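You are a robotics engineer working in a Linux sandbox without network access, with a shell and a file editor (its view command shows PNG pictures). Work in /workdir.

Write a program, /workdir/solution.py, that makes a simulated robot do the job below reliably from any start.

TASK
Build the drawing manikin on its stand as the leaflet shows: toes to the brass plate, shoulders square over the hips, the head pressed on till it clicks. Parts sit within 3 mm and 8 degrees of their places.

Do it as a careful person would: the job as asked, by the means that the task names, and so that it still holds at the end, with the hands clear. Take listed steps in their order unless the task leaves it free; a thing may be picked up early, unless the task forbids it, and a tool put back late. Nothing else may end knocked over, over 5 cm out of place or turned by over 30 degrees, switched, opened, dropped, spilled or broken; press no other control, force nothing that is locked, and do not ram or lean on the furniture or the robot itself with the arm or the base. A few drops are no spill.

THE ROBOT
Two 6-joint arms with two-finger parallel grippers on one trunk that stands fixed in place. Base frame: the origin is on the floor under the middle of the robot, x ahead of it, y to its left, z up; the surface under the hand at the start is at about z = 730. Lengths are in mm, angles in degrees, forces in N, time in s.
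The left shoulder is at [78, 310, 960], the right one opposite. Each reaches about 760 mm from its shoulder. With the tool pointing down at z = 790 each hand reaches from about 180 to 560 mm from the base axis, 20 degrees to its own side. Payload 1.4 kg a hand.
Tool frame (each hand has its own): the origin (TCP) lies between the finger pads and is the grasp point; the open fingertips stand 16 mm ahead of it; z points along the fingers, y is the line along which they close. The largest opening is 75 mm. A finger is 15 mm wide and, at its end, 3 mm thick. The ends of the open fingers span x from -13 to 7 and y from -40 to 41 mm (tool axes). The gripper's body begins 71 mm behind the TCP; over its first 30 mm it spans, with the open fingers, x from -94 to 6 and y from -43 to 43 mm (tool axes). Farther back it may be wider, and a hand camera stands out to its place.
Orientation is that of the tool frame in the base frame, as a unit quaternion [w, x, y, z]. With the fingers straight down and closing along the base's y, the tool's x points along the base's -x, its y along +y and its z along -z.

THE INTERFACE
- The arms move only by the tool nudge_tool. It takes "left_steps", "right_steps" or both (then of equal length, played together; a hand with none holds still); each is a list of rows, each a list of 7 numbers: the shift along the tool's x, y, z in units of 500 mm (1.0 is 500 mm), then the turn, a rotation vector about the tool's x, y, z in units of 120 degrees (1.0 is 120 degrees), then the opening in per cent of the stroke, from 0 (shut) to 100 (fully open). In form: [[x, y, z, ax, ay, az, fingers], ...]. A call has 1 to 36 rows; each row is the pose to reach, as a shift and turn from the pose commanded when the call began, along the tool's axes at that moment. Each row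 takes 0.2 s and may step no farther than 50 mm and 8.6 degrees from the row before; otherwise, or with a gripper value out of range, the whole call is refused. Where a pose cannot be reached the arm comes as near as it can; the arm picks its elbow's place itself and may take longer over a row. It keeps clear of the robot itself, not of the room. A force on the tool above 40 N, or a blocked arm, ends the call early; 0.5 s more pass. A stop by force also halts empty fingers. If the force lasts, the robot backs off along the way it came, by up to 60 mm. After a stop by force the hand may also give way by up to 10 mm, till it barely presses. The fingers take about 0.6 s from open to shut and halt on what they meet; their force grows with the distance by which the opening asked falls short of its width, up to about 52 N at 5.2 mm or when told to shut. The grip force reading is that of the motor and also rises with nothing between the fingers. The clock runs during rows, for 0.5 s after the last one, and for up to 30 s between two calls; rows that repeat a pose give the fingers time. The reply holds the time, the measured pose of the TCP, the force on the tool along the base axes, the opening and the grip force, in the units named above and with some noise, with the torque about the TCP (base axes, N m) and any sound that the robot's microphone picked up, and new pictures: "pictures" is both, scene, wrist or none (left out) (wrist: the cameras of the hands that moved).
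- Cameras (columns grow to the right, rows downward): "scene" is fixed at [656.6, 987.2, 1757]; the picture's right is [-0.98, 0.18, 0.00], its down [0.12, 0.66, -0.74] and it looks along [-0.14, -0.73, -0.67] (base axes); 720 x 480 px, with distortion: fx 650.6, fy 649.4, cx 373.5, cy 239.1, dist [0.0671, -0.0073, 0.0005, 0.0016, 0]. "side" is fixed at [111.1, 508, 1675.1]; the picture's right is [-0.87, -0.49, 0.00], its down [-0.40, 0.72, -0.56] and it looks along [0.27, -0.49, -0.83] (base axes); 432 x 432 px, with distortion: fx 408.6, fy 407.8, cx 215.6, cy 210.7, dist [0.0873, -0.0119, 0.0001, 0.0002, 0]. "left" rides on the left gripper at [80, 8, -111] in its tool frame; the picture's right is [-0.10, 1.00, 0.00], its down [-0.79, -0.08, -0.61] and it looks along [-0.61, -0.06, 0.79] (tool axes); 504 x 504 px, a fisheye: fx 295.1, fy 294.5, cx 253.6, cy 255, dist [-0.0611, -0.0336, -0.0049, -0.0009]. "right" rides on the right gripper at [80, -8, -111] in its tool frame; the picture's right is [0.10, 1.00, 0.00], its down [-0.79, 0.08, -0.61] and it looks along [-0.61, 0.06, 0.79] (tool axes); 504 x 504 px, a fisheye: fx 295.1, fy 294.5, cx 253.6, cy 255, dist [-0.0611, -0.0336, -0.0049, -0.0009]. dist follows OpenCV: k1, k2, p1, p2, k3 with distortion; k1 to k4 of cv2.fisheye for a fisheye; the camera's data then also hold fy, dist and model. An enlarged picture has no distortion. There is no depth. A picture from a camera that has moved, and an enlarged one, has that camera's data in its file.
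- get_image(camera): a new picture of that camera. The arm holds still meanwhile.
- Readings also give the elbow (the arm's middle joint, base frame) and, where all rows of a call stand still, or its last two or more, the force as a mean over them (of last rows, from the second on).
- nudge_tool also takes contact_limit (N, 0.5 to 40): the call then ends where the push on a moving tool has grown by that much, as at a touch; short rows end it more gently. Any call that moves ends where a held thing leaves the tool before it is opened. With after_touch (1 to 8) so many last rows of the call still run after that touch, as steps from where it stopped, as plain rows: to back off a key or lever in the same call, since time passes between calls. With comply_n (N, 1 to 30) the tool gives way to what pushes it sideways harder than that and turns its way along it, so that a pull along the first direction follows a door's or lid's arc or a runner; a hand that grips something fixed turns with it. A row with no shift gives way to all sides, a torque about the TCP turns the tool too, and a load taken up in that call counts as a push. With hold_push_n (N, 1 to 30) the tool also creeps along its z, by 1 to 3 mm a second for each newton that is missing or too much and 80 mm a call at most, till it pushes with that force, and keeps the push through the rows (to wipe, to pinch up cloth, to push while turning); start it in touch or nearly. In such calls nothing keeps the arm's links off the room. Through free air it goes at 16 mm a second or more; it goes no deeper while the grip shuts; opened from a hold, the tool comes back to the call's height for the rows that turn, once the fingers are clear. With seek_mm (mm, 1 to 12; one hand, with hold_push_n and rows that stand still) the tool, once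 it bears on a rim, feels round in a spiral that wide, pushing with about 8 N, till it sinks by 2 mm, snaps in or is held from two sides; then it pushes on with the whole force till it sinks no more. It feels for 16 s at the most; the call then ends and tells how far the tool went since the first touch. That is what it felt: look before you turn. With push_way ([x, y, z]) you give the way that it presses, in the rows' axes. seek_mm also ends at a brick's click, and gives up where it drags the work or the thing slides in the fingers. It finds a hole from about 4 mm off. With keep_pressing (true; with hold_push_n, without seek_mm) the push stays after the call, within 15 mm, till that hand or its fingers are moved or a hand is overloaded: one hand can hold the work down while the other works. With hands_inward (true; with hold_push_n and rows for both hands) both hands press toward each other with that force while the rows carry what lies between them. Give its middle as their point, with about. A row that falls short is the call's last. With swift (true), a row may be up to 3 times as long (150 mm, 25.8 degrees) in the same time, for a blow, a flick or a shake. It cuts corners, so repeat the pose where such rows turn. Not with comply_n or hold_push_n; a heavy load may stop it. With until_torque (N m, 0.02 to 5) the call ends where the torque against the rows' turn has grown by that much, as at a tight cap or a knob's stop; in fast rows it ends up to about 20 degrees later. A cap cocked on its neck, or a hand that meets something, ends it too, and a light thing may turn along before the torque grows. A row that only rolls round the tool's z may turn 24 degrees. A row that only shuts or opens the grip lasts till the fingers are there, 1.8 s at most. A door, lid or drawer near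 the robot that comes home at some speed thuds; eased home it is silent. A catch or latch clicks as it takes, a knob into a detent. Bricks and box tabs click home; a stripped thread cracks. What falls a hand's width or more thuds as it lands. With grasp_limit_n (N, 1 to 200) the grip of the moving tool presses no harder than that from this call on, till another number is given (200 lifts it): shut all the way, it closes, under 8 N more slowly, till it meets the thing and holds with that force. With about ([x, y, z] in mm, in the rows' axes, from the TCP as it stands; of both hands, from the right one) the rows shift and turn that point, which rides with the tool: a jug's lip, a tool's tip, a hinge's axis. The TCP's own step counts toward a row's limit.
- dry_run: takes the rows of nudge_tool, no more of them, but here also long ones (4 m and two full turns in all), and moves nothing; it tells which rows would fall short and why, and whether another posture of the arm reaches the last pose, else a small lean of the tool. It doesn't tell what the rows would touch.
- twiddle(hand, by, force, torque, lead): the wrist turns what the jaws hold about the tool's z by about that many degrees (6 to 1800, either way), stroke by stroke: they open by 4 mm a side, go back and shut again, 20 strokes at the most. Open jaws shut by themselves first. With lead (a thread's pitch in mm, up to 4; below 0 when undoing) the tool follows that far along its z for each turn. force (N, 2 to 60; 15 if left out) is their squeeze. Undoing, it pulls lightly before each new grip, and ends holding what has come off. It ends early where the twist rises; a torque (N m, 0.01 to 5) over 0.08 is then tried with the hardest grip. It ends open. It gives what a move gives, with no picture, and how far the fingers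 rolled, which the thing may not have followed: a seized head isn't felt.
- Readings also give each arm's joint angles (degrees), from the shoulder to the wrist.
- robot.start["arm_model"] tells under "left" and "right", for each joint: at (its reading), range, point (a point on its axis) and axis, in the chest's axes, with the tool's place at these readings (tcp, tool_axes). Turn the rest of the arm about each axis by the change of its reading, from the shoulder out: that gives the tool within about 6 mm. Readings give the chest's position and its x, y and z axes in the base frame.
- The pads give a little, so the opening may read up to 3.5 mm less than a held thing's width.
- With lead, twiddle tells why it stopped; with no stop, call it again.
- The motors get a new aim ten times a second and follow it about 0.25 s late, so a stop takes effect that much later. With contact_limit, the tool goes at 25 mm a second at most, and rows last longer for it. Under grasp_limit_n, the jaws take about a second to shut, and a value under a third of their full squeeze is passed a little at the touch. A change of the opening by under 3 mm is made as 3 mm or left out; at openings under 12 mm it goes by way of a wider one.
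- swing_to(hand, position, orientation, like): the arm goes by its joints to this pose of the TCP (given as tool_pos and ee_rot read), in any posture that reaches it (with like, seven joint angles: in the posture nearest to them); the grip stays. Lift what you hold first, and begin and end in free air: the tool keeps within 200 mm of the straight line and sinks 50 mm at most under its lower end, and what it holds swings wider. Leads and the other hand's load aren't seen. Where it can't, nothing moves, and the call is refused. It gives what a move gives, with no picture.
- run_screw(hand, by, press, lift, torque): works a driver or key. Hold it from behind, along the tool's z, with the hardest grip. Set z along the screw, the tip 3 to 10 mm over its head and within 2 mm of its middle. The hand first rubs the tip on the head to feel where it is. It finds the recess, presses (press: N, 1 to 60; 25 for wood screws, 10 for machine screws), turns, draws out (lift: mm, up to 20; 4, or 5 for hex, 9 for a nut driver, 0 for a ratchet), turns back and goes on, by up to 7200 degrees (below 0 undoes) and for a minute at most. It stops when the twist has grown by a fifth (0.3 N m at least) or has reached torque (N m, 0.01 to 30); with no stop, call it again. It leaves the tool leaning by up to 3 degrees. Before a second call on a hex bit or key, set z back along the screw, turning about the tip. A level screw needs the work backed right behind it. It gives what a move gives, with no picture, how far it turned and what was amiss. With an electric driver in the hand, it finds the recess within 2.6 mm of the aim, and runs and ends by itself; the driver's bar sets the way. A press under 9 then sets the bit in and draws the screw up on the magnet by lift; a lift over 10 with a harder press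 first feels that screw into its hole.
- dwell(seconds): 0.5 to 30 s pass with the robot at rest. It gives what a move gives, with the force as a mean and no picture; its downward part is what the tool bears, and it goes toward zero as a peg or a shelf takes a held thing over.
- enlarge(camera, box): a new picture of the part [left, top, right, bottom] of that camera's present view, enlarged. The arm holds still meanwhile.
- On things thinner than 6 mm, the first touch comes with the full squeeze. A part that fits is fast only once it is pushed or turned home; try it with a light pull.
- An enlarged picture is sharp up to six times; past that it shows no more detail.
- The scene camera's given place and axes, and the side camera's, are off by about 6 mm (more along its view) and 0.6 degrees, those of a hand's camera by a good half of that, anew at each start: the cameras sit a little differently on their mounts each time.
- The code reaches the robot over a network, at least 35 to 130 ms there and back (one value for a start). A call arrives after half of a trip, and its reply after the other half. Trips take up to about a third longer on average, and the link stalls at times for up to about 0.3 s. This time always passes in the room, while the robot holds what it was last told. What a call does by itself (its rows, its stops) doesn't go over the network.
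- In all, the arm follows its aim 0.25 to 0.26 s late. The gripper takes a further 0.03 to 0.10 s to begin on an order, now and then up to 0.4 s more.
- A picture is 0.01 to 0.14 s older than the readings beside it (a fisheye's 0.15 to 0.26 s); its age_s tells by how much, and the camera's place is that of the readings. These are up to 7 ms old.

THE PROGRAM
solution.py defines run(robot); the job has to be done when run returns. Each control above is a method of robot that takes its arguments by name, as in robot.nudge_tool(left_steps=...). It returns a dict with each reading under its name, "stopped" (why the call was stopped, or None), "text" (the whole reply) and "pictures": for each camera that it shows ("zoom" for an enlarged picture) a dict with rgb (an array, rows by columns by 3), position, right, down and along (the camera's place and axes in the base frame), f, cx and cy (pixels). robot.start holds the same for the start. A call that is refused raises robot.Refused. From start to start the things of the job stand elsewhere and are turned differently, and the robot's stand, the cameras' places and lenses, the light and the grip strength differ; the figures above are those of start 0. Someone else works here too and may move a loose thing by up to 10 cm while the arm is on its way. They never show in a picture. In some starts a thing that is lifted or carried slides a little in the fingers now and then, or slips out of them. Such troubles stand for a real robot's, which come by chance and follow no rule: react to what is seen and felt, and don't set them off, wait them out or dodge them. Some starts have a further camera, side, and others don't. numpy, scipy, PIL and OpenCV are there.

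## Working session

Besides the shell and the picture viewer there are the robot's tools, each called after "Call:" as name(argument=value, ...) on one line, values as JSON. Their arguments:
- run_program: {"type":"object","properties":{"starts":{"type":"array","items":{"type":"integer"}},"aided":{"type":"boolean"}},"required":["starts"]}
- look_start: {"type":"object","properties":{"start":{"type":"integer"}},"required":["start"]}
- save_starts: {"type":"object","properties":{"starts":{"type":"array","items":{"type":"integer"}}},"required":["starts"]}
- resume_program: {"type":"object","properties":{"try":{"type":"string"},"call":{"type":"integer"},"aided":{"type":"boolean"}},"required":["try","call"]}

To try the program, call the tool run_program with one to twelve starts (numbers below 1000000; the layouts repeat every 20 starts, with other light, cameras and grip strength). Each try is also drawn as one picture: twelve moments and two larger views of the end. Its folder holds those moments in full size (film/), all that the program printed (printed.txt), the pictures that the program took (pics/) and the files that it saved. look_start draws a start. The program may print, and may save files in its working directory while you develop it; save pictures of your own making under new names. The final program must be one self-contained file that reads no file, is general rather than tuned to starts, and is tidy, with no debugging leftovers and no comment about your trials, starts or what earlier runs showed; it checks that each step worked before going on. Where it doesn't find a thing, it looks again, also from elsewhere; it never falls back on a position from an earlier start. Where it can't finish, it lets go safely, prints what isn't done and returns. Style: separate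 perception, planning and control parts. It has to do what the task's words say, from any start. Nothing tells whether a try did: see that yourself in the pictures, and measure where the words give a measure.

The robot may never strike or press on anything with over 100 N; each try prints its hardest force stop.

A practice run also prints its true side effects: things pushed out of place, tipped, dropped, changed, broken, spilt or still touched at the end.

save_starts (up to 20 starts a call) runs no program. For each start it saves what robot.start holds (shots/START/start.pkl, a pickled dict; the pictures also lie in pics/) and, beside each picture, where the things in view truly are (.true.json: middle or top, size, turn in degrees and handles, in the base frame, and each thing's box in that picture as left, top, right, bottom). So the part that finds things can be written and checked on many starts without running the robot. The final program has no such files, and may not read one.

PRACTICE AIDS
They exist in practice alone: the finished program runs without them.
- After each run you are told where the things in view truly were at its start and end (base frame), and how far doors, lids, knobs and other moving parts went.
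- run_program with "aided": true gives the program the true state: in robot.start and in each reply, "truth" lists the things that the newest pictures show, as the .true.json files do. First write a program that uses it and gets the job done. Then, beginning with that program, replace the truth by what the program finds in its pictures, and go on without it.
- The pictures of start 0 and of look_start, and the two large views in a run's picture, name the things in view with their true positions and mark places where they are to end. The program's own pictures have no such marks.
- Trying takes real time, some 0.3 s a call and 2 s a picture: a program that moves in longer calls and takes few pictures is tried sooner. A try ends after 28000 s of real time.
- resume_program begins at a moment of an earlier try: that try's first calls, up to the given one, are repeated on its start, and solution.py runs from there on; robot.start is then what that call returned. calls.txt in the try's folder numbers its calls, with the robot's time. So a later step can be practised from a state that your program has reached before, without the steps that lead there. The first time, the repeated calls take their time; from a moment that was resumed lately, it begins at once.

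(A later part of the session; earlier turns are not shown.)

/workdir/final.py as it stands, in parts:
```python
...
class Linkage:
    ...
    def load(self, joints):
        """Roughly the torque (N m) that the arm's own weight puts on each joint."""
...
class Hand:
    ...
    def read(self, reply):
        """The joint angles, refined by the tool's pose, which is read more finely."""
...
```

View /workdir/v.png

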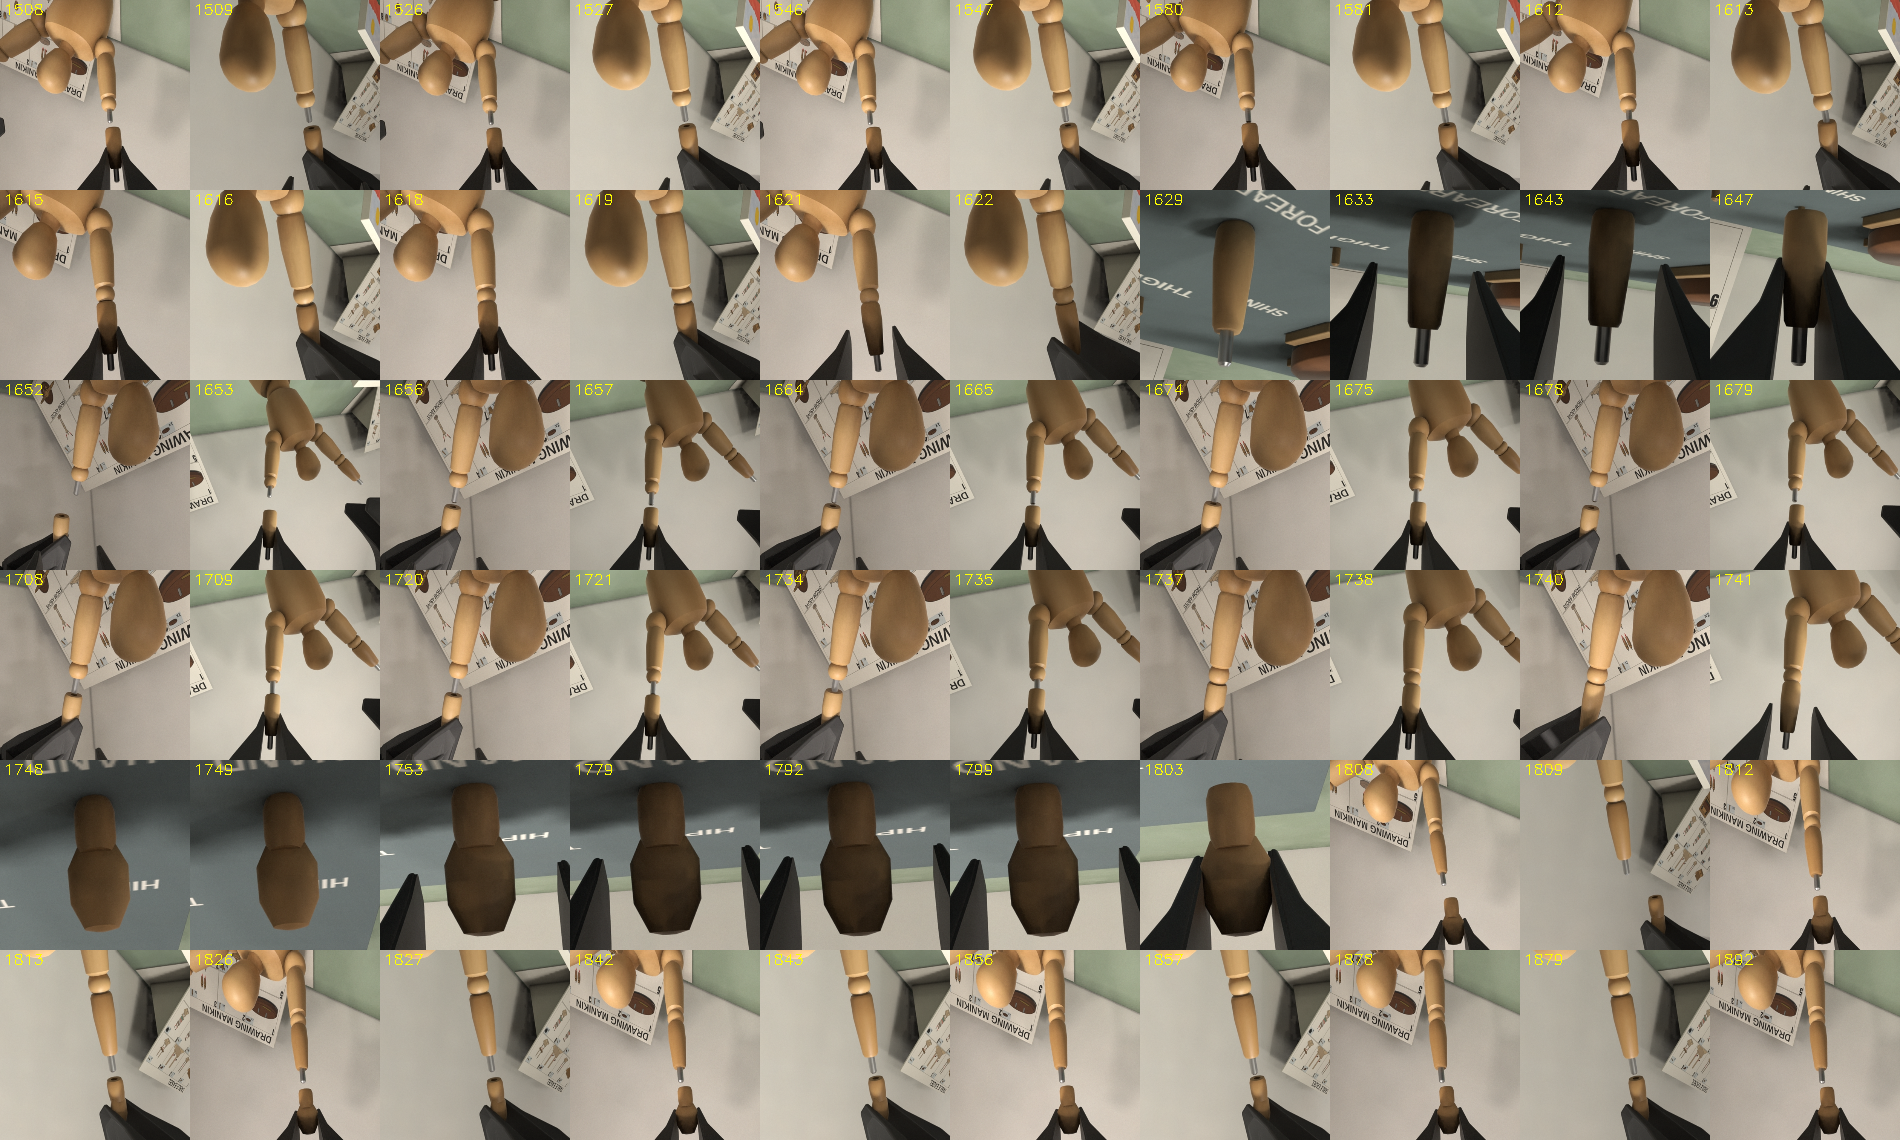

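```bash
cd /workdir && cat runs/037_start66/pics/1812_zoom.json; echo; python - <<'E'
import glob,re,json,numpy as np
fs=sorted(glob.glob('runs/037_start66/pics/*_zoom.json'),key=lambda f:int(re.findall(r'(\d+)_zoom',f)[0]))
last=None
for f in fs:
    n=int(re.findall(r'(\d+)_zoom',f)[0])
    if n<1800 or n>2600: continue
    j=json.load(open(f))
    p=np.array(j['position'])
    if p[1]>100:
        print(n,np.round(p,1), None if last is None else np.round(p-last,2)); last=p
E
```

```text
{"position": [380.4, 155.4, 1179.0], "right": [0.0884, 0.8745, -0.477], "down": [-0.0123, 0.4797, 0.8773], "along": [0.996, -0.0716, 0.0531], "f": 399.9, "cx": 295.3, "cy": 477.0, "age_s": 0.17}
1803 [313.4 278.2 825.4] None
1808 [ 355.6  160.2 1187.7] [  42.2 -118.   362.3]
1812 [ 380.4  155.4 1179. ] [24.8 -4.8 -8.7]
1826 [ 379.3  154.9 1179.8] [-1.1 -0.5  0.8]
1842 [ 379.7  154.7 1177.8] [ 0.4 -0.2 -2. ]
1856 [ 379.9  154.6 1176.8] [ 0.2 -0.1 -1. ]
1878 [ 380.6  154.5 1176.8] [ 0.7 -0.1  0. ]
1892 [ 380.7  154.7 1176.9] [0.1 0.2 0.1]
1896 [ 378.7  161.3 1171.5] [-2.   6.6 -5.4]
1946 [ 378.9  157.3 1168.6] [ 0.2 -4.  -2.9]
1960 [ 379.9  158.  1167.4] [ 1.   0.7 -1.2]
1976 [ 380.4  158.6 1168.7] [0.5 0.6 1.3]
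1994 [ 380.5  159.  1168.6] [ 0.1  0.4 -0.1]
2009 [ 379.6  159.6 1168.3] [-0.9  0.6 -0.3]
2024 [ 380.9  159.1 1168.1] [ 1.3 -0.5 -0.2]
2042 [ 379.5  159.5 1168.4] [-1.4  0.4  0.3]
2057 [ 381.3  159.8 1168.8] [1.8 0.3 0.4]
2072 [ 381.8  161.1 1169.1] [0.5 1.3 0.3]
2091 [ 379.3  161.1 1170.7] [-2.5  0.   1.6]
2112 [ 380.2  161.2 1171.7] [0.9 0.1 1. ]
2126 [ 379.8  161.4 1171.2] [-0.4  0.2 -0.5]
2143 [ 379.7  161.  1171.7] [-0.1 -0.4  0.5]
2157 [ 378.9  161.3 1171.3] [-0.8  0.3 -0.4]
2180 [ 379.9  160.9 1170.2] [ 1.  -0.4 -1.1]
2201 [ 380.1  160.5 1170.4] [ 0.2 -0.4  0.2]
2217 [ 379.6  161.  1170.2] [-0.5  0.5 -0.2]
2242 [ 380.1  160.4 1169.6] [ 0.5 -0.6 -0.6]
2268 [ 380.3  158.9 1170. ] [ 0.2 -1.5  0.4]
2301 [ 379.8  158.1 1168.5] [-0.5 -0.8 -1.5]
2316 [ 379.9  159.  1167.9] [ 0.1  0.9 -0.6]
2336 [ 380.6  158.8 1167.9] [ 0.7 -0.2  0. ]
2365 [ 212.9  299.8 1075. ] [-167.7  141.   -92.9]
2370 [ 356.7  175.2 1188.5] [ 143.8 -124.6  113.5]
2374 [ 380.4  166.6 1165.4] [ 23.7  -8.6 -23.1]
2405 [ 380.4  163.7 1162. ] [ 0.  -2.9 -3.4]
2437 [ 379.6  162.5 1162.8] [-0.8 -1.2  0.8]
2452 [ 380.4  164.9 1163. ] [0.8 2.4 0.2]
2466 [ 380.1  165.8 1162.6] [-0.3  0.9 -0.4]
2470 [ 384.   177.7 1153. ] [ 3.9 11.9 -9.6]
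2474 [ 380.6  173.4 1154.3] [-3.4 -4.3  1.3]
2495 [ 382.   172.7 1152.9] [ 1.4 -0.7 -1.4]
2525 [ 381.1  171.6 1153.2] [-0.9 -1.1  0.3]
2548 [ 381.   171.5 1153.3] [-0.1 -0.1  0.1]
2569 [ 382.   170.  1149.2] [ 1.  -1.5 -4.1]
2572 [ 379.1  160.4 1141.8] [-2.9 -9.6 -7.4]
2575 [ 379.2  160.8 1141.7] [ 0.1  0.4 -0.1]
```

```bash
cd /workdir && cat devlib.py devrun.py x9.py | head -200; cat src/e_world.py | head -220
```

```text
PLACES=[(SHIN,555,136),(THIGH,555,199),(UPPER_ARM,455,136),(FOREARM,455,201),(HAND,455,266),(HIPS,555,276),(WAIST,373,171),(SHIN,555,-94),(THIGH,555,-157),(UPPER_ARM,455,-94),(FOREARM,455,-159),(HAND,455,-224),(CHEST,555,-264),(HEAD,373,-129),(STAND,520,21)]
def overlay(view,found,scale=2,gain=1.3):
    im=cv2.resize(np.clip(view.rgb[:,:,::-1]*gain,0,255).astype(np.uint8),None,fx=scale,fy=scale,interpolation=cv2.INTER_CUBIC)
    for c in found:
        if c.view is not view: continue
        uv=c.motion()[0]
        for u,cl,off in zip(uv,c.clear,c.offset):
            col=(0,0,255) if cl<.3 else (0,255,255) if abs(off)>1.5 else (0,255,0)
            cv2.circle(im,tuple(np.round(((u+.5)*scale-.5)*8).astype(int)),9,col,-1,cv2.LINE_AA,3)
    return im
def known(W):
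    W.board.rest=moved(Z,742); W.belief.fade(W.board,[0,0,2,0,0,0])
    for k,x,y in PLACES: W.add(k,frame((x,y,0)),2*ON_BOARD)
    W.low=np.array([373,-264.]); W.high=np.array([555,276.])
    return W.parts
def angles(T):
    z=T[:3,2]; return round(np.degrees(np.arctan2(z[1],z[0]))),round(np.degrees(np.arccos(-z[2])))
FOUNDC=[]
_match=match
def match(found): FOUNDC.extend(found); return _match(found)
_fit0=Belief.fit
def _fit1(self,*a,**k):
    FOUNDC.clear(); r=_fit0(self,*a,**k); self.found=list(FOUNDC); return r
Belief.fit=_fit1
def heading(T): return np.arctan2(T[..., 1, 0], T[..., 0, 0]) / RAD
import pickle,time,os,traceback,builtins
np.set_printoptions(precision=2,suppress=True,linewidth=250)
DEV=dict(n=0,world=None,t=0,W=[],L=[],t0=time.time())
def log(*a):
    with open('log.txt','a') as f: builtins.print(*a,file=f)
_fit=Belief.fit; _view=Hand.view; _take=Arm.take; _winit=World.__init__
def winit(self,start): DEV['world']=self; _winit(self,start)
World.__init__=winit
def view(self,picture):
    v=_view(self,picture); v.picture=picture; v.side=self.side; return v
Hand.view=view
def take(self,reply):
    DEV['last']=reply; DEV['t']=reply.get('time_s',DEV.get('t')); s=self.hand.side
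    if reply.get('stopped'): log('   STOPPED',DEV['t'],reply['stopped'])
    for l in reply.get('text','').splitlines():
        if 'reach' in l or not l.strip().startswith(('left','right','time_s','chest','head pan','stops so')): log('   TEXT',DEV['t'],l[:250])
    r=_take(self,reply)
    DEV['W'].append((DEV['t'],s,self.hand.joints,self.hand.pull,reply[s+'_wrist_force'],reply[s+'_ft_torque'],self.hand.width))
    return r
Arm.take=take
def fit(self,views,wanted,*a,**k):
    if DEV.get('quiet'): return _fit(self,views,wanted,*a,**k)
    n=DEV['n']=DEV['n']+1; self.found=None
    os.makedirs('d',exist_ok=True)
    pics=[dict(v.picture,rgb=cv2.imencode('.png',v.picture['rgb'])[1],side=v.side) for v in views]
    before=devstate(DEV['world']); idx=[self.nodes.index(w) for w in wanted]
    m=_fit(self,views,wanted,*a,**k)
    pickle.dump((before,idx,pics,devstate(DEV['world'])),open(f'd/{n:03d}.pkl','wb'))
    cv2.imwrite(f'd/{n:03d}.jpg',np.hstack([overlay(v,self.found,1.5) for v in views]),[cv2.IMWRITE_JPEG_QUALITY,85])
    DEV['m']=m
    log(f"      fit {n} t={DEV.get('t')}",' '.join(f"{getattr(getattr(b,'kind',0),'name','f')}:{x:.2f}" for b,x in m.items() if x>.15))
    return m
Belief.fit=fit
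def devstate(W):
    B=W.belief; ix=lambda n:None if n is None or n not in B.nodes else B.nodes.index(n)
    return dict(state=B.state.copy(),spread=B.spread.astype(np.float32),nodes=[(ix(n.parent),n.rest,n.span,getattr(getattr(n,'kind',0),'name',None),getattr(n,'joints',None),n.pose) for n in B.nodes],hands=[(h.width,ix(h.held),h.grey) for h in W.hands],low=W.low,high=W.high,pegs=W.pegs)
class Spy:
    def __init__(s,r): s.r=r; s.start=r.start; s.Refused=r.Refused
    def __getattr__(s,n):
        f=getattr(s.r,n)
        def g(**k):
            t=time.time(); r=f(**k); e=DEV.setdefault('T',{}).setdefault(n,[0,0]); e[0]+=1; e[1]+=time.time()-t; DEV['calls']=DEV.get('calls',0)+1
            if r.get('truth'): DEV['truth']=r['truth']
            return r
        return g
def truth(part):
    t=DEV.get('truth') or []
    if isinstance(t,dict): t=t.get('things',t)
    t=[x for x in t if x['name'].endswith('manikin '+part.kind.name)]
    if not t: return ''
    x=min(t,key=lambda x:norm(x['centre']-apply(part.pose,part.shape.middle))); return (x['centre'],x['yaw'],x['tilt'])
def wrapm(cls,name,fmt):
    f=getattr(cls,name,None)
    if f is None: return
    def g(self,*a,**k):
        try: r=f(self,*a,**k)
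        except Exception as e:
            log(f'  !{name}',type(e).__name__,e); raise
        log(f'  {name}',f"t={DEV['t']} c={DEV.get('calls')}",*fmt(self,r,*a,**k)); return r
    setattr(cls,name,g)
F=lambda h:DEV['last'][h.side+'_wrist_force']
def savew(): pickle.dump((DEV['W'],DEV['L']),open('W.pkl','wb'))
wrapm(Eyes,'measure_at',lambda s,r,slot,part,*a:(slot.name,r,'gap',round(r[2]-slot.pin,1),'m',round(DEV['m'][part],2),'lean',(origin(slot.target())-origin(slot.ideal())).round(1),'own',s.belief.state[part.span].round(1),truth(part)))
wrapm(Builder,'take_hold',lambda s,r,h,part,w:(h.side,'width',h.width,w,DEV['last'][h.side+'_finger_force']))
wrapm(Builder,'pick',lambda s,r,h,part,st:(angles(st.grasp),'off',origin(inv(st.grasp)@inv(part.pose)@h.tool.pose),'inhand',s.belief.state[part.span],'m',round(DEV['m'][part],2),truth(part)))
wrapm(Builder,'bring',lambda s,r,h,slot:(angles(r.grasp),round(r.cost,1),h.joints.round(0),'watch',angles(s.world.other(h).tool.pose)))
wrapm(Builder,'fill',lambda s,r,slot:('=====',slot.name,'real',round(time.time()-DEV['t0']),'cpu',round(time.process_time()),savew()))
for n in ('fetch','mount','recover','engage','lower','set_down','put_away'): wrapm(Builder,n,lambda *a,**k:())
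wrapm(Eyes,'survey',lambda s,r,*a,**k:([k.name for k in s.missing()],'board',origin(s.world.board.pose)[2].round(1),[(p.kind.name,*origin(p.pose).round().astype(int)[:2].tolist(),round(heading(p.pose))) for p in s.world.parts if p.parent is s.world.board]))
wrapm(Eyes,'identify',lambda s,r,h,kinds,pts,f:(pts.mean(0).round(),' '.join(f'{k.name}:{x:.2f}' for x,k,_ in DEV['g'][:3]),len(s.world.parts)))
_guesses=Search.guesses
def guesses(self,*a,**k): DEV['g']=_guesses(self,*a,**k); return DEV['g']
Search.guesses=guesses
wrapm(Arm,'creep',lambda s,r,p,g,*a,**k:(g-apply(s.hand.tool.pose,p),))
wrapm(Arm,'press',lambda s,r,t,p,f:(f,F(s.hand),r[s.hand.side+'_ft_torque'],apply(s.hand.tool.pose,p),s.hand.pull))
_follow=Arm.follow
def follow(self,postures,spacing=26):
    j0=self.hand.joints; lead=self.lead.copy(); r=_follow(self,postures,spacing)
    DEV['L'].append((DEV['t'],self.hand.side,j0,np.array(postures),self.hand.joints,lead,spacing,False,self.hand.linkage.load(self.hand.joints)))
    return r
Arm.follow=follow
wrapm(Builder,'let_go',lambda s,r,h,slot,*a:('IDEAL',slot.name,[(x.name[:7],twist(inv(x.ideal())@(x.part or s.part).pose).round(1).tolist()) for x in s.slots if x is slot or (x.part and x.name in('hips','chest'))]))
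wrapm(Eyes,'inspect',lambda s,r,*a:([x.name for x in r],[angles(h.tool.pose) for h in s.world.hands]))
_regain=Arm.regain
def regain(self,reply):
    log('   STOPPED',reply['time_s'],reply['stopped'],reply[self.hand.side+'_gripper_width'],[l for l in reply['text'].splitlines() if 'heard' in l or 'reach' in l]); return _regain(self,reply)
Arm.regain=regain
_rec=recognise
def recognise(*a,**k):
    DEV['quiet']=1; r=_rec(*a,**k); DEV['quiet']=0; return r
_run=run
def run(robot):
    try: _run(Spy(robot))
    except Exception: print(traceback.format_exc()[-600:]); log(traceback.format_exc())
    savew()
_pf=plan_fetching
def plan_fetching(world,part,slot):
    t=time.process_time(); h,s,pose=_pf(world,part,slot)
    log('  PLAN',slot.name,origin(part.pose).round(),'tilt',round(tilt(part.pose)),h.side,angles(s.grasp),round(s.cost,1),None if pose is None else (origin(pose).round(),round(tilt(pose))),round(time.process_time()-t)); return h,s,pose
wrapm(Eyes,'examine',lambda s,r,h,p:(p.kind.name,origin(p.pose).round(),round(heading(p.pose)),round(DEV['m'][p],2)))

# ======================================================================================
# Perception 3: the things on the board, and the search for those not yet known.
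# ======================================================================================


class World:
    """All that the program knows of the robot and of the parts."""

    def __init__(self, start):
        self.belief = Belief()
        self.hands = [Hand(self.belief, start, side) for side in ("left", "right")]
        self.board = self.belief.add(Node(None, moved(Z, 738)), [0, 0, 8, 0, 0, 0])
        self.parts, self.pegs = [], np.zeros((0, 3))
        self.low, self.high = np.full(2, -np.inf), np.full(2, np.inf)
        self.tried = []  # the tools' poses in the attempts at the present step

    def other(self, hand):
        return self.hands[hand is self.hands[0]]

    def loose(self, kind):
        return [part for part in self.parts if part.kind is kind and part.parent is self.board]

    def add(self, kind, rest, doubt):
        part = Part(kind, self.board, rest)
        self.parts.append(self.belief.add(part, part.unsure(doubt)))
        return part

    def forget(self, part):
        self.parts.remove(part)
        self.belief.remove(part)

    def fence(self):
        """Marks out the parts' area; behind it stands the leaflet, and beside it may stand other things."""
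        places = np.array([origin(part.pose) for part in self.parts])
        self.pegs = np.array([origin(part.pose @ moved(Z, 10)) for part in self.parts if part.kind is not WAIST])
        self.low, self.high = places[:, :2].min(0), places[:, :2].max(0)

    def displace(self, newcomer):
        """Forgets the loose parts that were thought to be where this one is."""
        skin = cKDTree(apply(newcomer.pose, newcomer.shape.skin))
        for part in [part for kind in PARTS for part in self.loose(kind) if part is not newcomer]:
            if np.mean(skin.query(apply(part.pose, part.shape.skin))[0] < 4) > 0.25:
                self.forget(part)


class Search:
    """Lays silhouettes over those pixels of a view that no known body accounts for."""

    def __init__(self, world, view, fallen):
        self.view, self.camera, self.fallen = view, inv(world.board.pose) @ view.camera.pose, fallen
        free = cv2.dilate(np.uint8(paint(view, world.belief.bodies)[0] >= 0), np.ones((3, 3), np.uint8)) == 0
        cross = cv2.getStructuringElement(cv2.MORPH_CROSS, (3, 3))
        self.signs = {material: np.float32((view.looks[material] + cv2.dilate(view.looks[material], cross) - 1) * free)
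                      for material in (WOOD, WALNUT, BRASS)}

    def seeds(self, material):
        """Pixels spread along the middles of the patches of a material."""
        depth = cv2.distanceTransform(np.uint8(self.signs[material] > 0), cv2.DIST_L2, 3)
        seeds = []
        while depth.max() > 3.5:
            pixel = cv2.minMaxLoc(depth)[3]
            cv2.circle(depth, pixel, int(max(14, 1.5 * depth.max())), 0, -1)
            if self.view.lens.sees(np.array(pixel), 50) and self.within_reach(self.beneath(pixel, 25)):
                seeds.append(np.array(pixel, float))
        return seeds

    def within_reach(self, point):
        return norm(point - origin(self.camera)) < 480 and point[0] > 200 and norm(point[:2]) < 720

    def beneath(self, pixel, height):
        """The point that a pixel shows, if that is so high over the board."""
        eye, ray = origin(self.camera), self.camera[:3, :3] @ self.view.lens.ray(np.array(pixel, float))
        return eye + ray * (height - eye[2]) / min(ray[2], -0.05)

    def settle(self, shape, rest, pixel, reach):
        """Sets a shape down under a pixel and shifts it to where it fits best: score, pose and pixel."""
        middle = apply(rest, shape.middle)
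        rest = frame(self.beneath(pixel, middle[2]) - middle) @ rest
        points = apply(inv(self.camera) @ rest, shape.points)
        uv = self.view.lens.project(points)
        scale = 1.25 * norm(points.mean(0)) / self.view.lens.focal[0]
        uv = uv * scale
        corner = uv.min(0) - 6
        size = np.minimum(uv.max(0) - corner + 6, 300).astype(int)
        crop = np.c_[np.eye(2) * scale, reach - corner]
        scores, weights = [], []
        for material in {cell[2] for cell in shape.cells} - {STEEL}:
            mask = np.zeros(size[::-1], np.uint8)
            for start, stop, _ in (cell for cell in shape.cells if cell[2] == material):
                cv2.fillConvexPoly(mask, hull(uv[start:stop] - corner), 1, shift=3)
            disc = cv2.getStructuringElement(cv2.MORPH_ELLIPSE, (7, 7))
            zones = (mask, 0.25), (mask - cv2.erode(mask, disc), 0.25), (cv2.dilate(mask, disc) - mask, -0.5)
            template = sum(zone * (weight / max(zone.sum(), 1)) for zone, weight in zones)
            window = cv2.warpAffine(self.signs[material], crop, tuple(size + 2 * reach))
            scores.append(cv2.matchTemplate(window, np.float32(template), cv2.TM_CCORR))
            weights.append(np.sqrt(mask.sum() + 1))
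        _, score, _, at = cv2.minMaxLoc(np.average(scores, 0, weights))
        pixel = pixel + (np.array(at) - reach) / scale
        return score, frame(self.beneath(pixel, middle[2]) - apply(rest, shape.middle)) @ rest, pixel

    def guesses(self, kinds, pixel):
        """Ways to explain the patch at a pixel, two at most for a kind: score, kind and pose, the likeliest first."""
        found = []
        for kind in kinds:
            reach = int(max(26, kind.shape.points[:, 1].max()))
            rests = [*kind.standing(20), *(kind.lying(15) if self.fallen and kind in PARTS else [])]
            anchor = pixel
            for _ in range(2):
                rough = [self.settle(kind.shape, rest, anchor, reach) for rest in rests]
                rough.sort(key=lambda fit: -fit[0])
                anchor = rough[0][2]
            unlike = [fit for fit in rough if norm(difference(fit[1], rough[0][1])[3:]) > 75]
            for _, rest, at in rough[:1] + unlike[:1]:
                score, rest, _ = self.settle(kind.shape, rest, at, 3)
                found.append((score, kind, rest))
        return sorted(found, key=lambda guess: -guess[0])


def recognise(world, view, guesses):
    """The kind and the pose of what an enlarged picture shows, if one of the guesses clearly fits best."""
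    saved, trials = world.belief.save(), []
    for score, kind, rest in guesses[:4]:
        if score > max(guesses[0][0] - 0.15, 0.45):
            part = world.add(kind, rest, FOUND)
            matched = world.belief.fit([view], [part])[part]
            trials.append((matched + score, kind, rest, apply(inv(view.camera.pose) @ part.pose, kind.shape.skin)))
            world.forget(part)
            world.belief.restore(saved)
    if not trials:
        return None, None
    best, kind, rest, skin = max(trials, key=lambda trial: trial[0])
    rivals = [merit for merit, other, _, points in trials
              if other is not kind or cKDTree(skin).query(points)[0].max() > 6]
    return (kind, rest) if best > max(rivals + [1.25]) + 0.1 else (None, None)



def best_pose(world, view, part, poses):
    """The index of the pose in which the part best accounts for the wood in a view; 0 unless it is clearly beaten."""
    others = [body for body in world.belief.bodies if body is not part]
    errors = np.zeros(len(poses))
    for i, pose in enumerate(poses):
        labels = paint(view, others + [SimpleNamespace(shape=part.shape, pose=pose)])[0]
        errors[i] = np.abs(view.looks[WOOD] - (labels % 8 == WOOD)).sum()
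    errors[0] -= 0.04 * np.count_nonzero(paint(view, [part])[0] >= 0)
    return errors.argmin()
```

```bash
cd /workdir && cp solution.py final_037.py && python - <<'E'
import glob,re,cv2,numpy as np
fs=sorted(glob.glob('runs/037_start66/pics/*_zoom.png'),key=lambda f:int(re.findall(r'(\d+)_zoom',f)[0]))
fs=[f for f in fs if 1890<int(re.findall(r'(\d+)_zoom',f)[0])<2130]
ims=[]
for f in fs[:24]:
    im=cv2.imread(f); h,w=im.shape[:2]
    im=cv2.resize(im[int(h*.45):,int(w*.3):int(w*.85)],(300,300),interpolation=cv2.INTER_CUBIC); cv2.putText(im,re.findall(r'(\d+)_zoom',f)[0],(3,14),0,0.5,(0,255,255),1); ims.append(im)
while len(ims)%6: ims.append(np.zeros_like(ims[0]))
cv2.imwrite('v.png',np.vstack([np.hstack(ims[i:i+6]) for i in range(0,len(ims),6)]))
E
```

```text
(no output)
```

View /workdir/v.png

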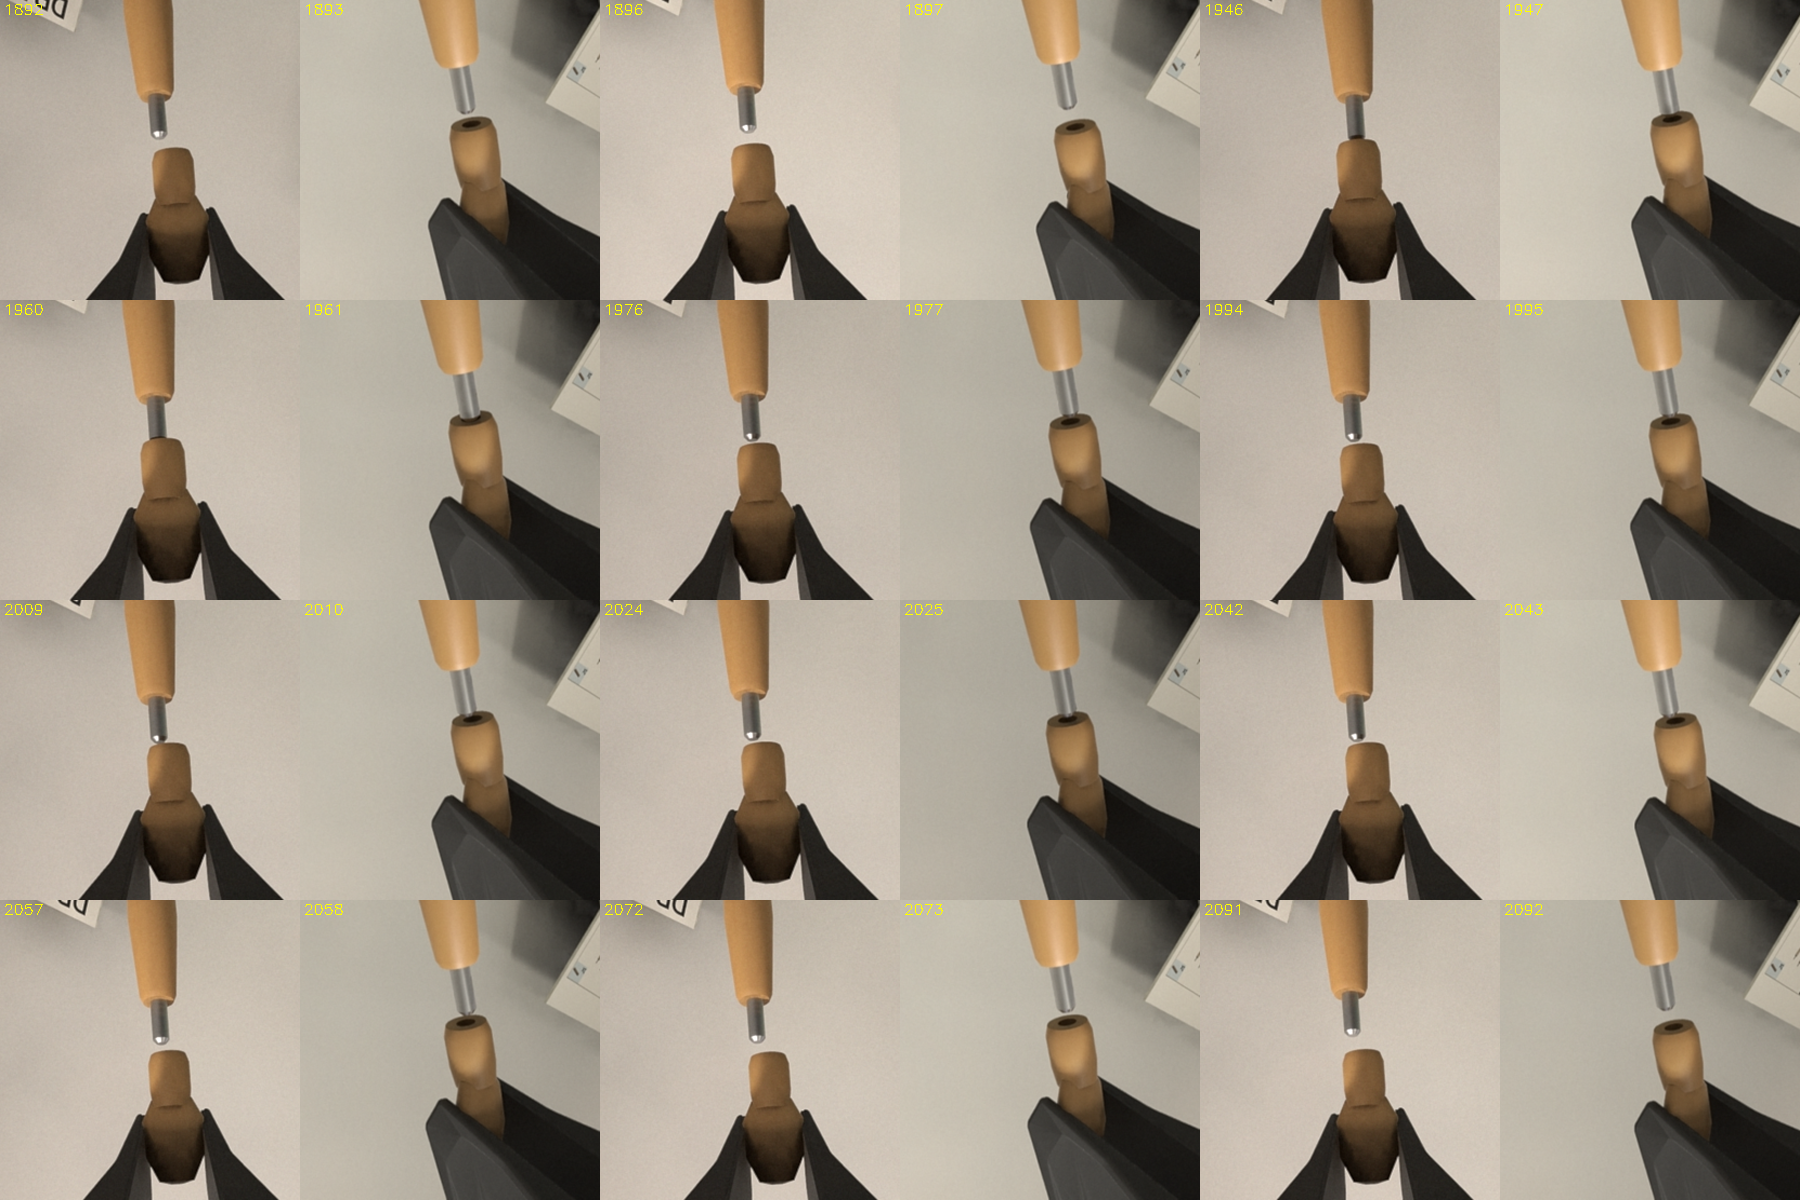

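```bash
cd /workdir && cat x9.py; ./build.sh x9.py; sed -n '/^class Hand/,/^class /p' src/d_belief.py | head -150; grep -n "class Hand" src/*.py
```

```text
class Hand:
    """Where one arm's tool, fingers and camera truly are.

    The readings are the motors'. Pulled by their command, they run ahead of the links: by the gears' flex,
    and in the first joint, which no weight bears on, by its backlash.
    """

    FLEX = np.array([0.055, 0.055, 0.025, 0.03, 0.08, 0.08])
    BACKLASH = 0.15
    TAUT = 0.12

    def __init__(self, belief, start, side):
        self.belief, self.side = belief, side
        self.linkage = Linkage(start, side)
        picture = start["pictures"][side]
        self.lens = Lens(picture)
        self.grey = chroma(picture["rgb"][440:500, 200:300].reshape(-1, 3).mean(0))
        self.wrist = belief.add(Wrist(self.linkage), [1, 1, 1, 1.5, 1.5, 1.5, 0, 0.08, 0.2, 0.5, 0.5, 0])
        self.tool = belief.add(Node(self.wrist, shape=PALM), TOOL_PLAY)
        self.fingers = [belief.add(Node(self.tool, shape=shape)) for shape in FINGERS.values()]
        self.wrist.joints = self.command = self.read(start)
        mount = inv(self.linkage.pose(self.joints)) @ camera_frame(picture)
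        self.camera = belief.add(Node(self.tool, mount), [3, 3, 3, 0.35, 0.35, 0.35])
        self.held = None
        self.outward = 1 if side == "left" else -1
        self.home = self.linkage.solve(frame((340, 290 * self.outward, 1020)) @ turned(Y, 150), self.joints)[0]
        self.take(start)

    @property
    def joints(self):
        return self.wrist.joints

    def read(self, reply):
        """The joint angles, refined by the tool's pose, which is read more finely."""
        coarse = np.array(reply[self.side + "_joint angles"])[Linkage.MOVING]
        T = frame(reply[self.side + "_tool_pos"])
        T[:3, :3] = Rotation.from_quat(np.roll(reply[self.side + "_ee_rot"], -1)).as_matrix()
        weight = 1 / np.array([0.04] * 3 + [0.04] * 3)
        J = self.linkage.jacobian(coarse) * weight[:, None]
        error = difference(self.linkage.pose(coarse), T) * weight
        return coarse + np.linalg.solve(J.T @ J + np.eye(6) / 0.03 ** 2, J.T @ error)

    def take(self, reply):
        """Follows the readings of a reply."""
        motors = self.read(reply)
        self.pull = self.command - motors
        joints = motors - self.FLEX * self.pull
        if abs(self.pull[0]) > self.TAUT:
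            joints[0] -= self.BACKLASH * np.sign(self.pull[0])
        else:
            joints[0] = np.clip(self.joints[0], joints[0] - self.BACKLASH, joints[0] + self.BACKLASH)
        travel = np.abs(joints - self.joints).max()
        self.wrist.joints = joints
        self.width = reply[self.side + "_gripper_width"]
        for finger, side in zip(self.fingers, FINGERS):
            finger.rest = moved(Y, side * self.width / 2)
        self.belief.fade(self.tool, TOOL_PLAY, np.exp(-max(travel - 0.3, 0) / 30))

    def command_for(self, joints, pull):
        """The command that pulls so hard at links that stand at these angles."""
        command = joints + pull * (1 + self.FLEX)
        command[..., 0] += self.BACKLASH * np.clip(pull[0] / self.TAUT, -1, 1)
        return command

    def true_joints(self, joints):
        error = self.belief.state[self.wrist.span]
        return joints + error[:6] + error[6:] * self.linkage.load(joints)

    def tool_at(self, joints):
        return self.linkage.pose(self.true_joints(joints)) @ inv(self.wrist.pose) @ self.tool.pose

    def tool_for(self, seat, height=0.0):
        """Where the tool is when the held part is that high over a seat."""
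        return seat @ moved(Z, height) @ inv(self.held.pose) @ self.tool.pose

    def carried(self):
        """Points on what the hand holds, in the tool's frame."""
        if self.held is None:
            return np.zeros((0, 3))
        return apply(inv(self.tool.pose) @ self.held.pose, self.held.shape.skin)

    def solve(self, goal, seed):
        """The joint readings at which the tool truly is at the goal, and by how much they miss it."""
        joints, miss = self.linkage.solve(goal @ inv(self.tool.pose) @ self.wrist.pose, self.true_joints(seed))
        return 2 * joints - self.true_joints(joints), miss

    def view(self, picture):
        return View(picture, self.camera, self.grey)

    def frame_around(self, points, margin):
        """The square of the camera's picture that holds these points."""
        uv = self.lens.project(apply(inv(self.camera.pose), points))
        low, high = np.clip(uv.min(0), 40, self.lens.size - 40), np.clip(uv.max(0), 40, self.lens.size - 40)
        half = np.clip((high - low).max() / 2 + margin, 42, 190)
        middle = np.clip((low + high) / 2, half, self.lens.size - half)
        return [int(value) for value in np.r_[middle - half, middle + half]]


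src/d_belief.py:195:class Hand:
```

Call:
run_program(starts=[66,68], aided=false)

```text
start 66: the program ran to its end; ended at 4447 s after 1418 calls; force stops 0; side effects: none; picture: runs/038_start66/film.png
truly, at the start (base frame, mm): manikin shin middle [544.0, 136.0, 792.0], turned -90.0 degrees; manikin thigh middle [555.0, 199.0, 788.0], turned -90.0 degrees; manikin upper arm middle [455.0, 136.0, 776.0], turned -90.0 degrees; manikin forearm middle [455.0, 201.0, 770.0], turned -90.0 degrees; manikin hand middle [455.0, 266.0, 764.0], turned -90.0 degrees; manikin shin middle [544.0, -94.0, 792.0], turned -90.0 degrees; manikin thigh middle [555.0, -157.0, 788.0], turned -90.0 degrees; manikin upper arm middle [455.0, -94.0, 776.0], turned -90.0 degrees; manikin forearm middle [455.0, -159.0, 770.0], turned -90.0 degrees; manikin hand middle [455.0, -224.0, 764.0], turned -90.0 degrees; manikin hips middle [555.0, 276.0, 777.0], turned -90.0 degrees; manikin waist middle [373.0, 171.0, 751.0], turned -90.0 degrees; manikin chest middle [555.0, -264.0, 785.0], turned -90.0 degrees; manikin head middle [373.0, -129.0, 764.0], turned 180.0 degrees; rinsing cup middle [375.0, 441.0, 763.0], turned -90.0 degrees; clamp knob middle [365.0, 536.0, 750.0], turned 180.0 degrees
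truly, at the end (base frame, mm): manikin shin middle [509.0, 39.0, 814.0], turned -90.0 degrees; manikin thigh middle [520.0, 39.0, 896.0], turned -120.0 degrees; manikin upper arm middle [521.0, 82.0, 1071.0], turned -87.0 degrees; manikin forearm middle [521.0, 108.0, 1112.0], turned -72.0 degrees; manikin hand middle [522.0, 128.0, 1141.0], turned -92.0 degrees; manikin shin middle [509.0, 3.0, 814.0], turned -90.0 degrees; manikin thigh middle [520.0, 3.0, 896.0], turned -30.0 degrees; manikin upper arm middle [520.0, -40.0, 1071.0], turned -90.0 degrees; manikin forearm middle [520.0, -66.0, 1112.0], turned -105.0 degrees; manikin hand middle [519.0, -86.0, 1142.0], turned -89.0 degrees; manikin hips middle [520.0, 21.0, 963.0], turned -90.0 degrees; manikin waist middle [520.0, 21.0, 973.0], turned -105.0 degrees; manikin chest middle [520.0, 21.0, 1025.0], turned -90.0 degrees; manikin head middle [520.0, 21.0, 1076.0], turned -135.0 degrees; rinsing cup middle [375.0, 441.0, 763.0], turned -90.0 degrees; canvas clamp middle [487.0, 481.0, 753.0], turned -90.0 degrees
The manikin is built.

start 68: the program ran to its end; ended at 4992 s after 1514 calls; force stops 0; side effects: none; picture: runs/038_start68/film.png
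truly, at the start (base frame, mm): manikin shin middle [544.0, 136.0, 792.0], turned -90.0 degrees; manikin thigh middle [555.0, 199.0, 788.0], turned -90.0 degrees; manikin upper arm middle [455.0, 136.0, 776.0], turned -90.0 degrees; manikin forearm middle [455.0, 201.0, 770.0], turned -90.0 degrees; manikin hand middle [455.0, 266.0, 764.0], turned -90.0 degrees; manikin shin middle [544.0, -94.0, 792.0], turned -90.0 degrees; manikin thigh middle [555.0, -157.0, 788.0], turned -90.0 degrees; manikin upper arm middle [455.0, -94.0, 776.0], turned -90.0 degrees; manikin forearm middle [455.0, -159.0, 770.0], turned -90.0 degrees; manikin hand middle [455.0, -224.0, 764.0], turned -90.0 degrees; manikin hips middle [555.0, 276.0, 777.0], turned -90.0 degrees; manikin waist middle [373.0, 171.0, 751.0], turned -90.0 degrees; manikin chest middle [555.0, -264.0, 785.0], turned -90.0 degrees; manikin head middle [373.0, -129.0, 764.0], turned 180.0 degrees; rinsing cup middle [375.0, 441.0, 763.0], turned -90.0 degrees; clamp knob middle [365.0, 536.0, 750.0], turned 180.0 degrees
truly, at the end (base frame, mm): manikin shin middle [509.0, 39.0, 814.0], turned -90.0 degrees; manikin thigh middle [520.0, 39.0, 896.0], turned -120.0 degrees; manikin upper arm middle [520.0, 82.0, 1071.0], turned -89.0 degrees; manikin forearm middle [520.0, 108.0, 1112.0], turned -75.0 degrees; manikin hand middle [521.0, 128.0, 1141.0], turned -92.0 degrees; manikin shin middle [510.0, 3.0, 814.0], turned -90.0 degrees; manikin thigh middle [520.0, 3.0, 896.0], turned -29.0 degrees; manikin upper arm middle [520.0, -40.0, 1071.0], turned -90.0 degrees; manikin forearm middle [520.0, -66.0, 1112.0], turned -106.0 degrees; manikin hand middle [519.0, -86.0, 1142.0], turned -91.0 degrees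; manikin hips middle [520.0, 21.0, 963.0], turned -90.0 degrees; manikin waist middle [520.0, 21.0, 973.0], turned -127.0 degrees; manikin chest middle [520.0, 21.0, 1025.0], turned -90.0 degrees; manikin head middle [520.0, 21.0, 1076.0], turned -135.0 degrees; rinsing cup middle [375.0, 441.0, 763.0], turned -90.0 degrees; canvas clamp middle [487.0, 481.0, 753.0], turned -90.0 degrees
The manikin is built.
```

```bash
cd /workdir && cat > t37.py <<'E'
import sys,glob,re
for d in sorted(sum([glob.glob(f'runs/{r}_start*') for r in sys.argv[1:]],[])):
    try: L=open(d+'/log.txt').read().splitlines()
    except: continue
    out=[];n=0;p=0;inpick=True
    for l in L:
        if l.startswith('  creep'):
            if inpick: p+=1
            else: n+=1
        if l.startswith('  bring'): inpick=False
        if l.startswith('  fill'): out.append(f'{p}/{n}'); n=p=0; inpick=True
    print(d[5:],' '.join(f'{x:>5}' for x in out))
E
python t37.py 035 038
```

```text
035_start31   1/3   1/3   1/2   1/3   1/2   2/2   1/1   1/2   1/2   1/2   1/2   1/3   2/2   1/1
035_start32   1/3   1/1   1/2   1/2   1/2   1/2   1/2   2/2   1/2   1/2   1/2   1/2   1/2   2/3
035_start33   1/2   2/5   1/4   1/2   1/3   1/5   1/2   1/4   1/2   1/2   1/2   1/2   1/4   1/4
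035_start34   1/2   1/1   1/7   0/3   1/2   1/3   1/3   1/4   1/2   1/4   0/3   1/4   1/3   1/2
035_start35   1/2   1/2   1/2   1/2   1/2   1/2   1/3   1/1   1/2   1/1   1/2   1/2   1/2   0/2
035_start36   1/2   1/2   2/1   1/2   1/3   1/3   1/0   1/3   1/3   1/2   1/2   1/3   1/3   1/2
035_start37   1/4   1/2   1/2   1/2   2/2   1/2   1/2   1/1   1/5   1/4   1/5   0/2   1/5   0/1
035_start38   1/2   0/1   2/2   1/2   1/2   1/2   1/2   1/4   1/1   1/2   1/2   1/3   1/5   1/2
035_start39   2/5   1/1   1/2   1/4   1/3   1/1   1/2   1/2   1/2   1/3   0/2   1/2   1/2   1/2
035_start40   1/1   1/4   2/1   1/2   1/2   1/3   1/2   1/4   1/3   1/4   1/2   1/1   1/2   1/1
035_start41   1/3   1/2   1/2   1/2   1/2   1/2   1/4   1/2   3/2   1/2   1/2   1/2   3/3   1/3
035_start42   1/3   1/5   1/1   1/2   1/2   1/3   1/2   1/1   1/2   1/2   1/2   1/2   1/2   1/1
038_start66   1/3   1/7   1/2   1/3   1/2   1/2   1/2   1/2   1/2   1/2   1/3   1/1   1/3   1/2
038_start68   1/3   1/2   1/3   1/1   1/2   1/2   1/2   1/2   1/1   1/3   1/2   1/4   1/2   6/2
```

```bash
cd /workdir && grep -n enlarge runs/037_start66/calls.txt | awk '{print $1,$2}' | sed 's/^[0-9]*://' | awk '$1>1700 && $1<2300' | tr '\n' ';'; echo; python - <<'E'
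import re
for s in (66,68,60):
    L=[l.split() for l in open(f'/workdir/runs/037_start{s}/calls.txt')]
    # gaps between pictures, in calls
    out=[];last=0
    for l in L:
        if l[3]=='get_image': out.append(f'{l[0]}@{float(l[1]):.0f}')
    print(s,' '.join(out))
E
```

```text
1707 5984.8;1714 6002.3;1718 6009.5;1723 6021.5;1724 6021.7;1727 6025.4;1728 6025.5;1741 6088.7;1742 6088.8;1756 6158.6;1757 6158.8;1770 6221.8;1771 6222.0;1792 6338.6;1793 6338.7;1806 6407.4;1807 6407.6;1810 6410.7;1811 6410.8;1859 6652.7;1860 6652.8;1873 6705.4;1874 6705.5;1889 6776.9;1890 6777.0;1906 6854.9;1907 6855.0;1921 6924.8;1922 6924.9;1936 6989.4;1937 6989.5;1954 7079.4;1955 7079.6;1969 7144.1;1970 7144.2;1983 7212.7;1984 7212.8;2002 7309.5;2003 7309.6;2023 7419.1;2024 7419.3;2037 7487.9;2038 7488.0;2053 7564.6;2054 7564.8;2067 7633.3;2068 7633.4;2090 7756.5;2091 7756.6;2111 7866.4;2112 7866.5;2127 7942.9;2128 7943.1;2151 8072.7;2152 8072.8;2177 8210.3;2178 8210.5;2210 8372.7;2211 8372.8;2224 8441.2;2225 8441.4;2244 8538.9;2245 8539.0;2273 8686.7;2278 8696.4;2279 8696.6;2282 8700.3;2283 8700.5;
66 2@4 14@15 24@27 26@29 28@33 30@38 32@41 34@44 39@58 68@142 155@432 174@472 251@710 275@761 347@1008 375@1109 496@1507 539@1641 654@2084 655@2084 672@2115 709@2236 799@2543 858@2774 903@2908 928@2978 1100@3714 1138@3825 1288@4453 1311@4511 1393@4776 1404@4794 1545@5429 1566@5479 1663@5784 1720@6014 2275@8692 2488@9665 2549@9911 2600@10047 2602@10052 2612@10058 2614@10062 2624@10067 2626@10070
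68 2@4 13@17 21@25 23@28 25@32 27@37 29@40 31@43 36@57 66@150 144@428 165@478 236@760 265@863 329@1067 363@1210 416@1375 449@1478 500@1625 505@1633 511@1652 544@1777 610@2055 611@2055 622@2077 655@2167 707@2344 755@2569 842@2892 899@3120 1006@3582 1036@3682 1107@3917 1124@3952 1205@4268 1230@4346 1272@4474 1298@4523 1487@5391 1516@5472 1555@5597 1557@5604 1567@5611 1569@5616 1579@5622 1581@5625
60 2@4 13@16 23@27 25@30 27@34 29@39 31@42 33@45 38@58 65@138 141@390 169@474 226@639 246@682 312@889 343@999 427@1329 453@1405 493@1536 494@1536 505@1560 525@1592 579@1792 605@1864 738@2400 757@2436 807@2571 832@2642 896@2859 922@2942 1010@3192 1028@3227 1115@3505 1141@3588 1206@3807 1236@3904 1294@4080 1328@4199 1386@4398 1388@4403 1398@4409 1400@4413 1410@4419 1412@4422
```

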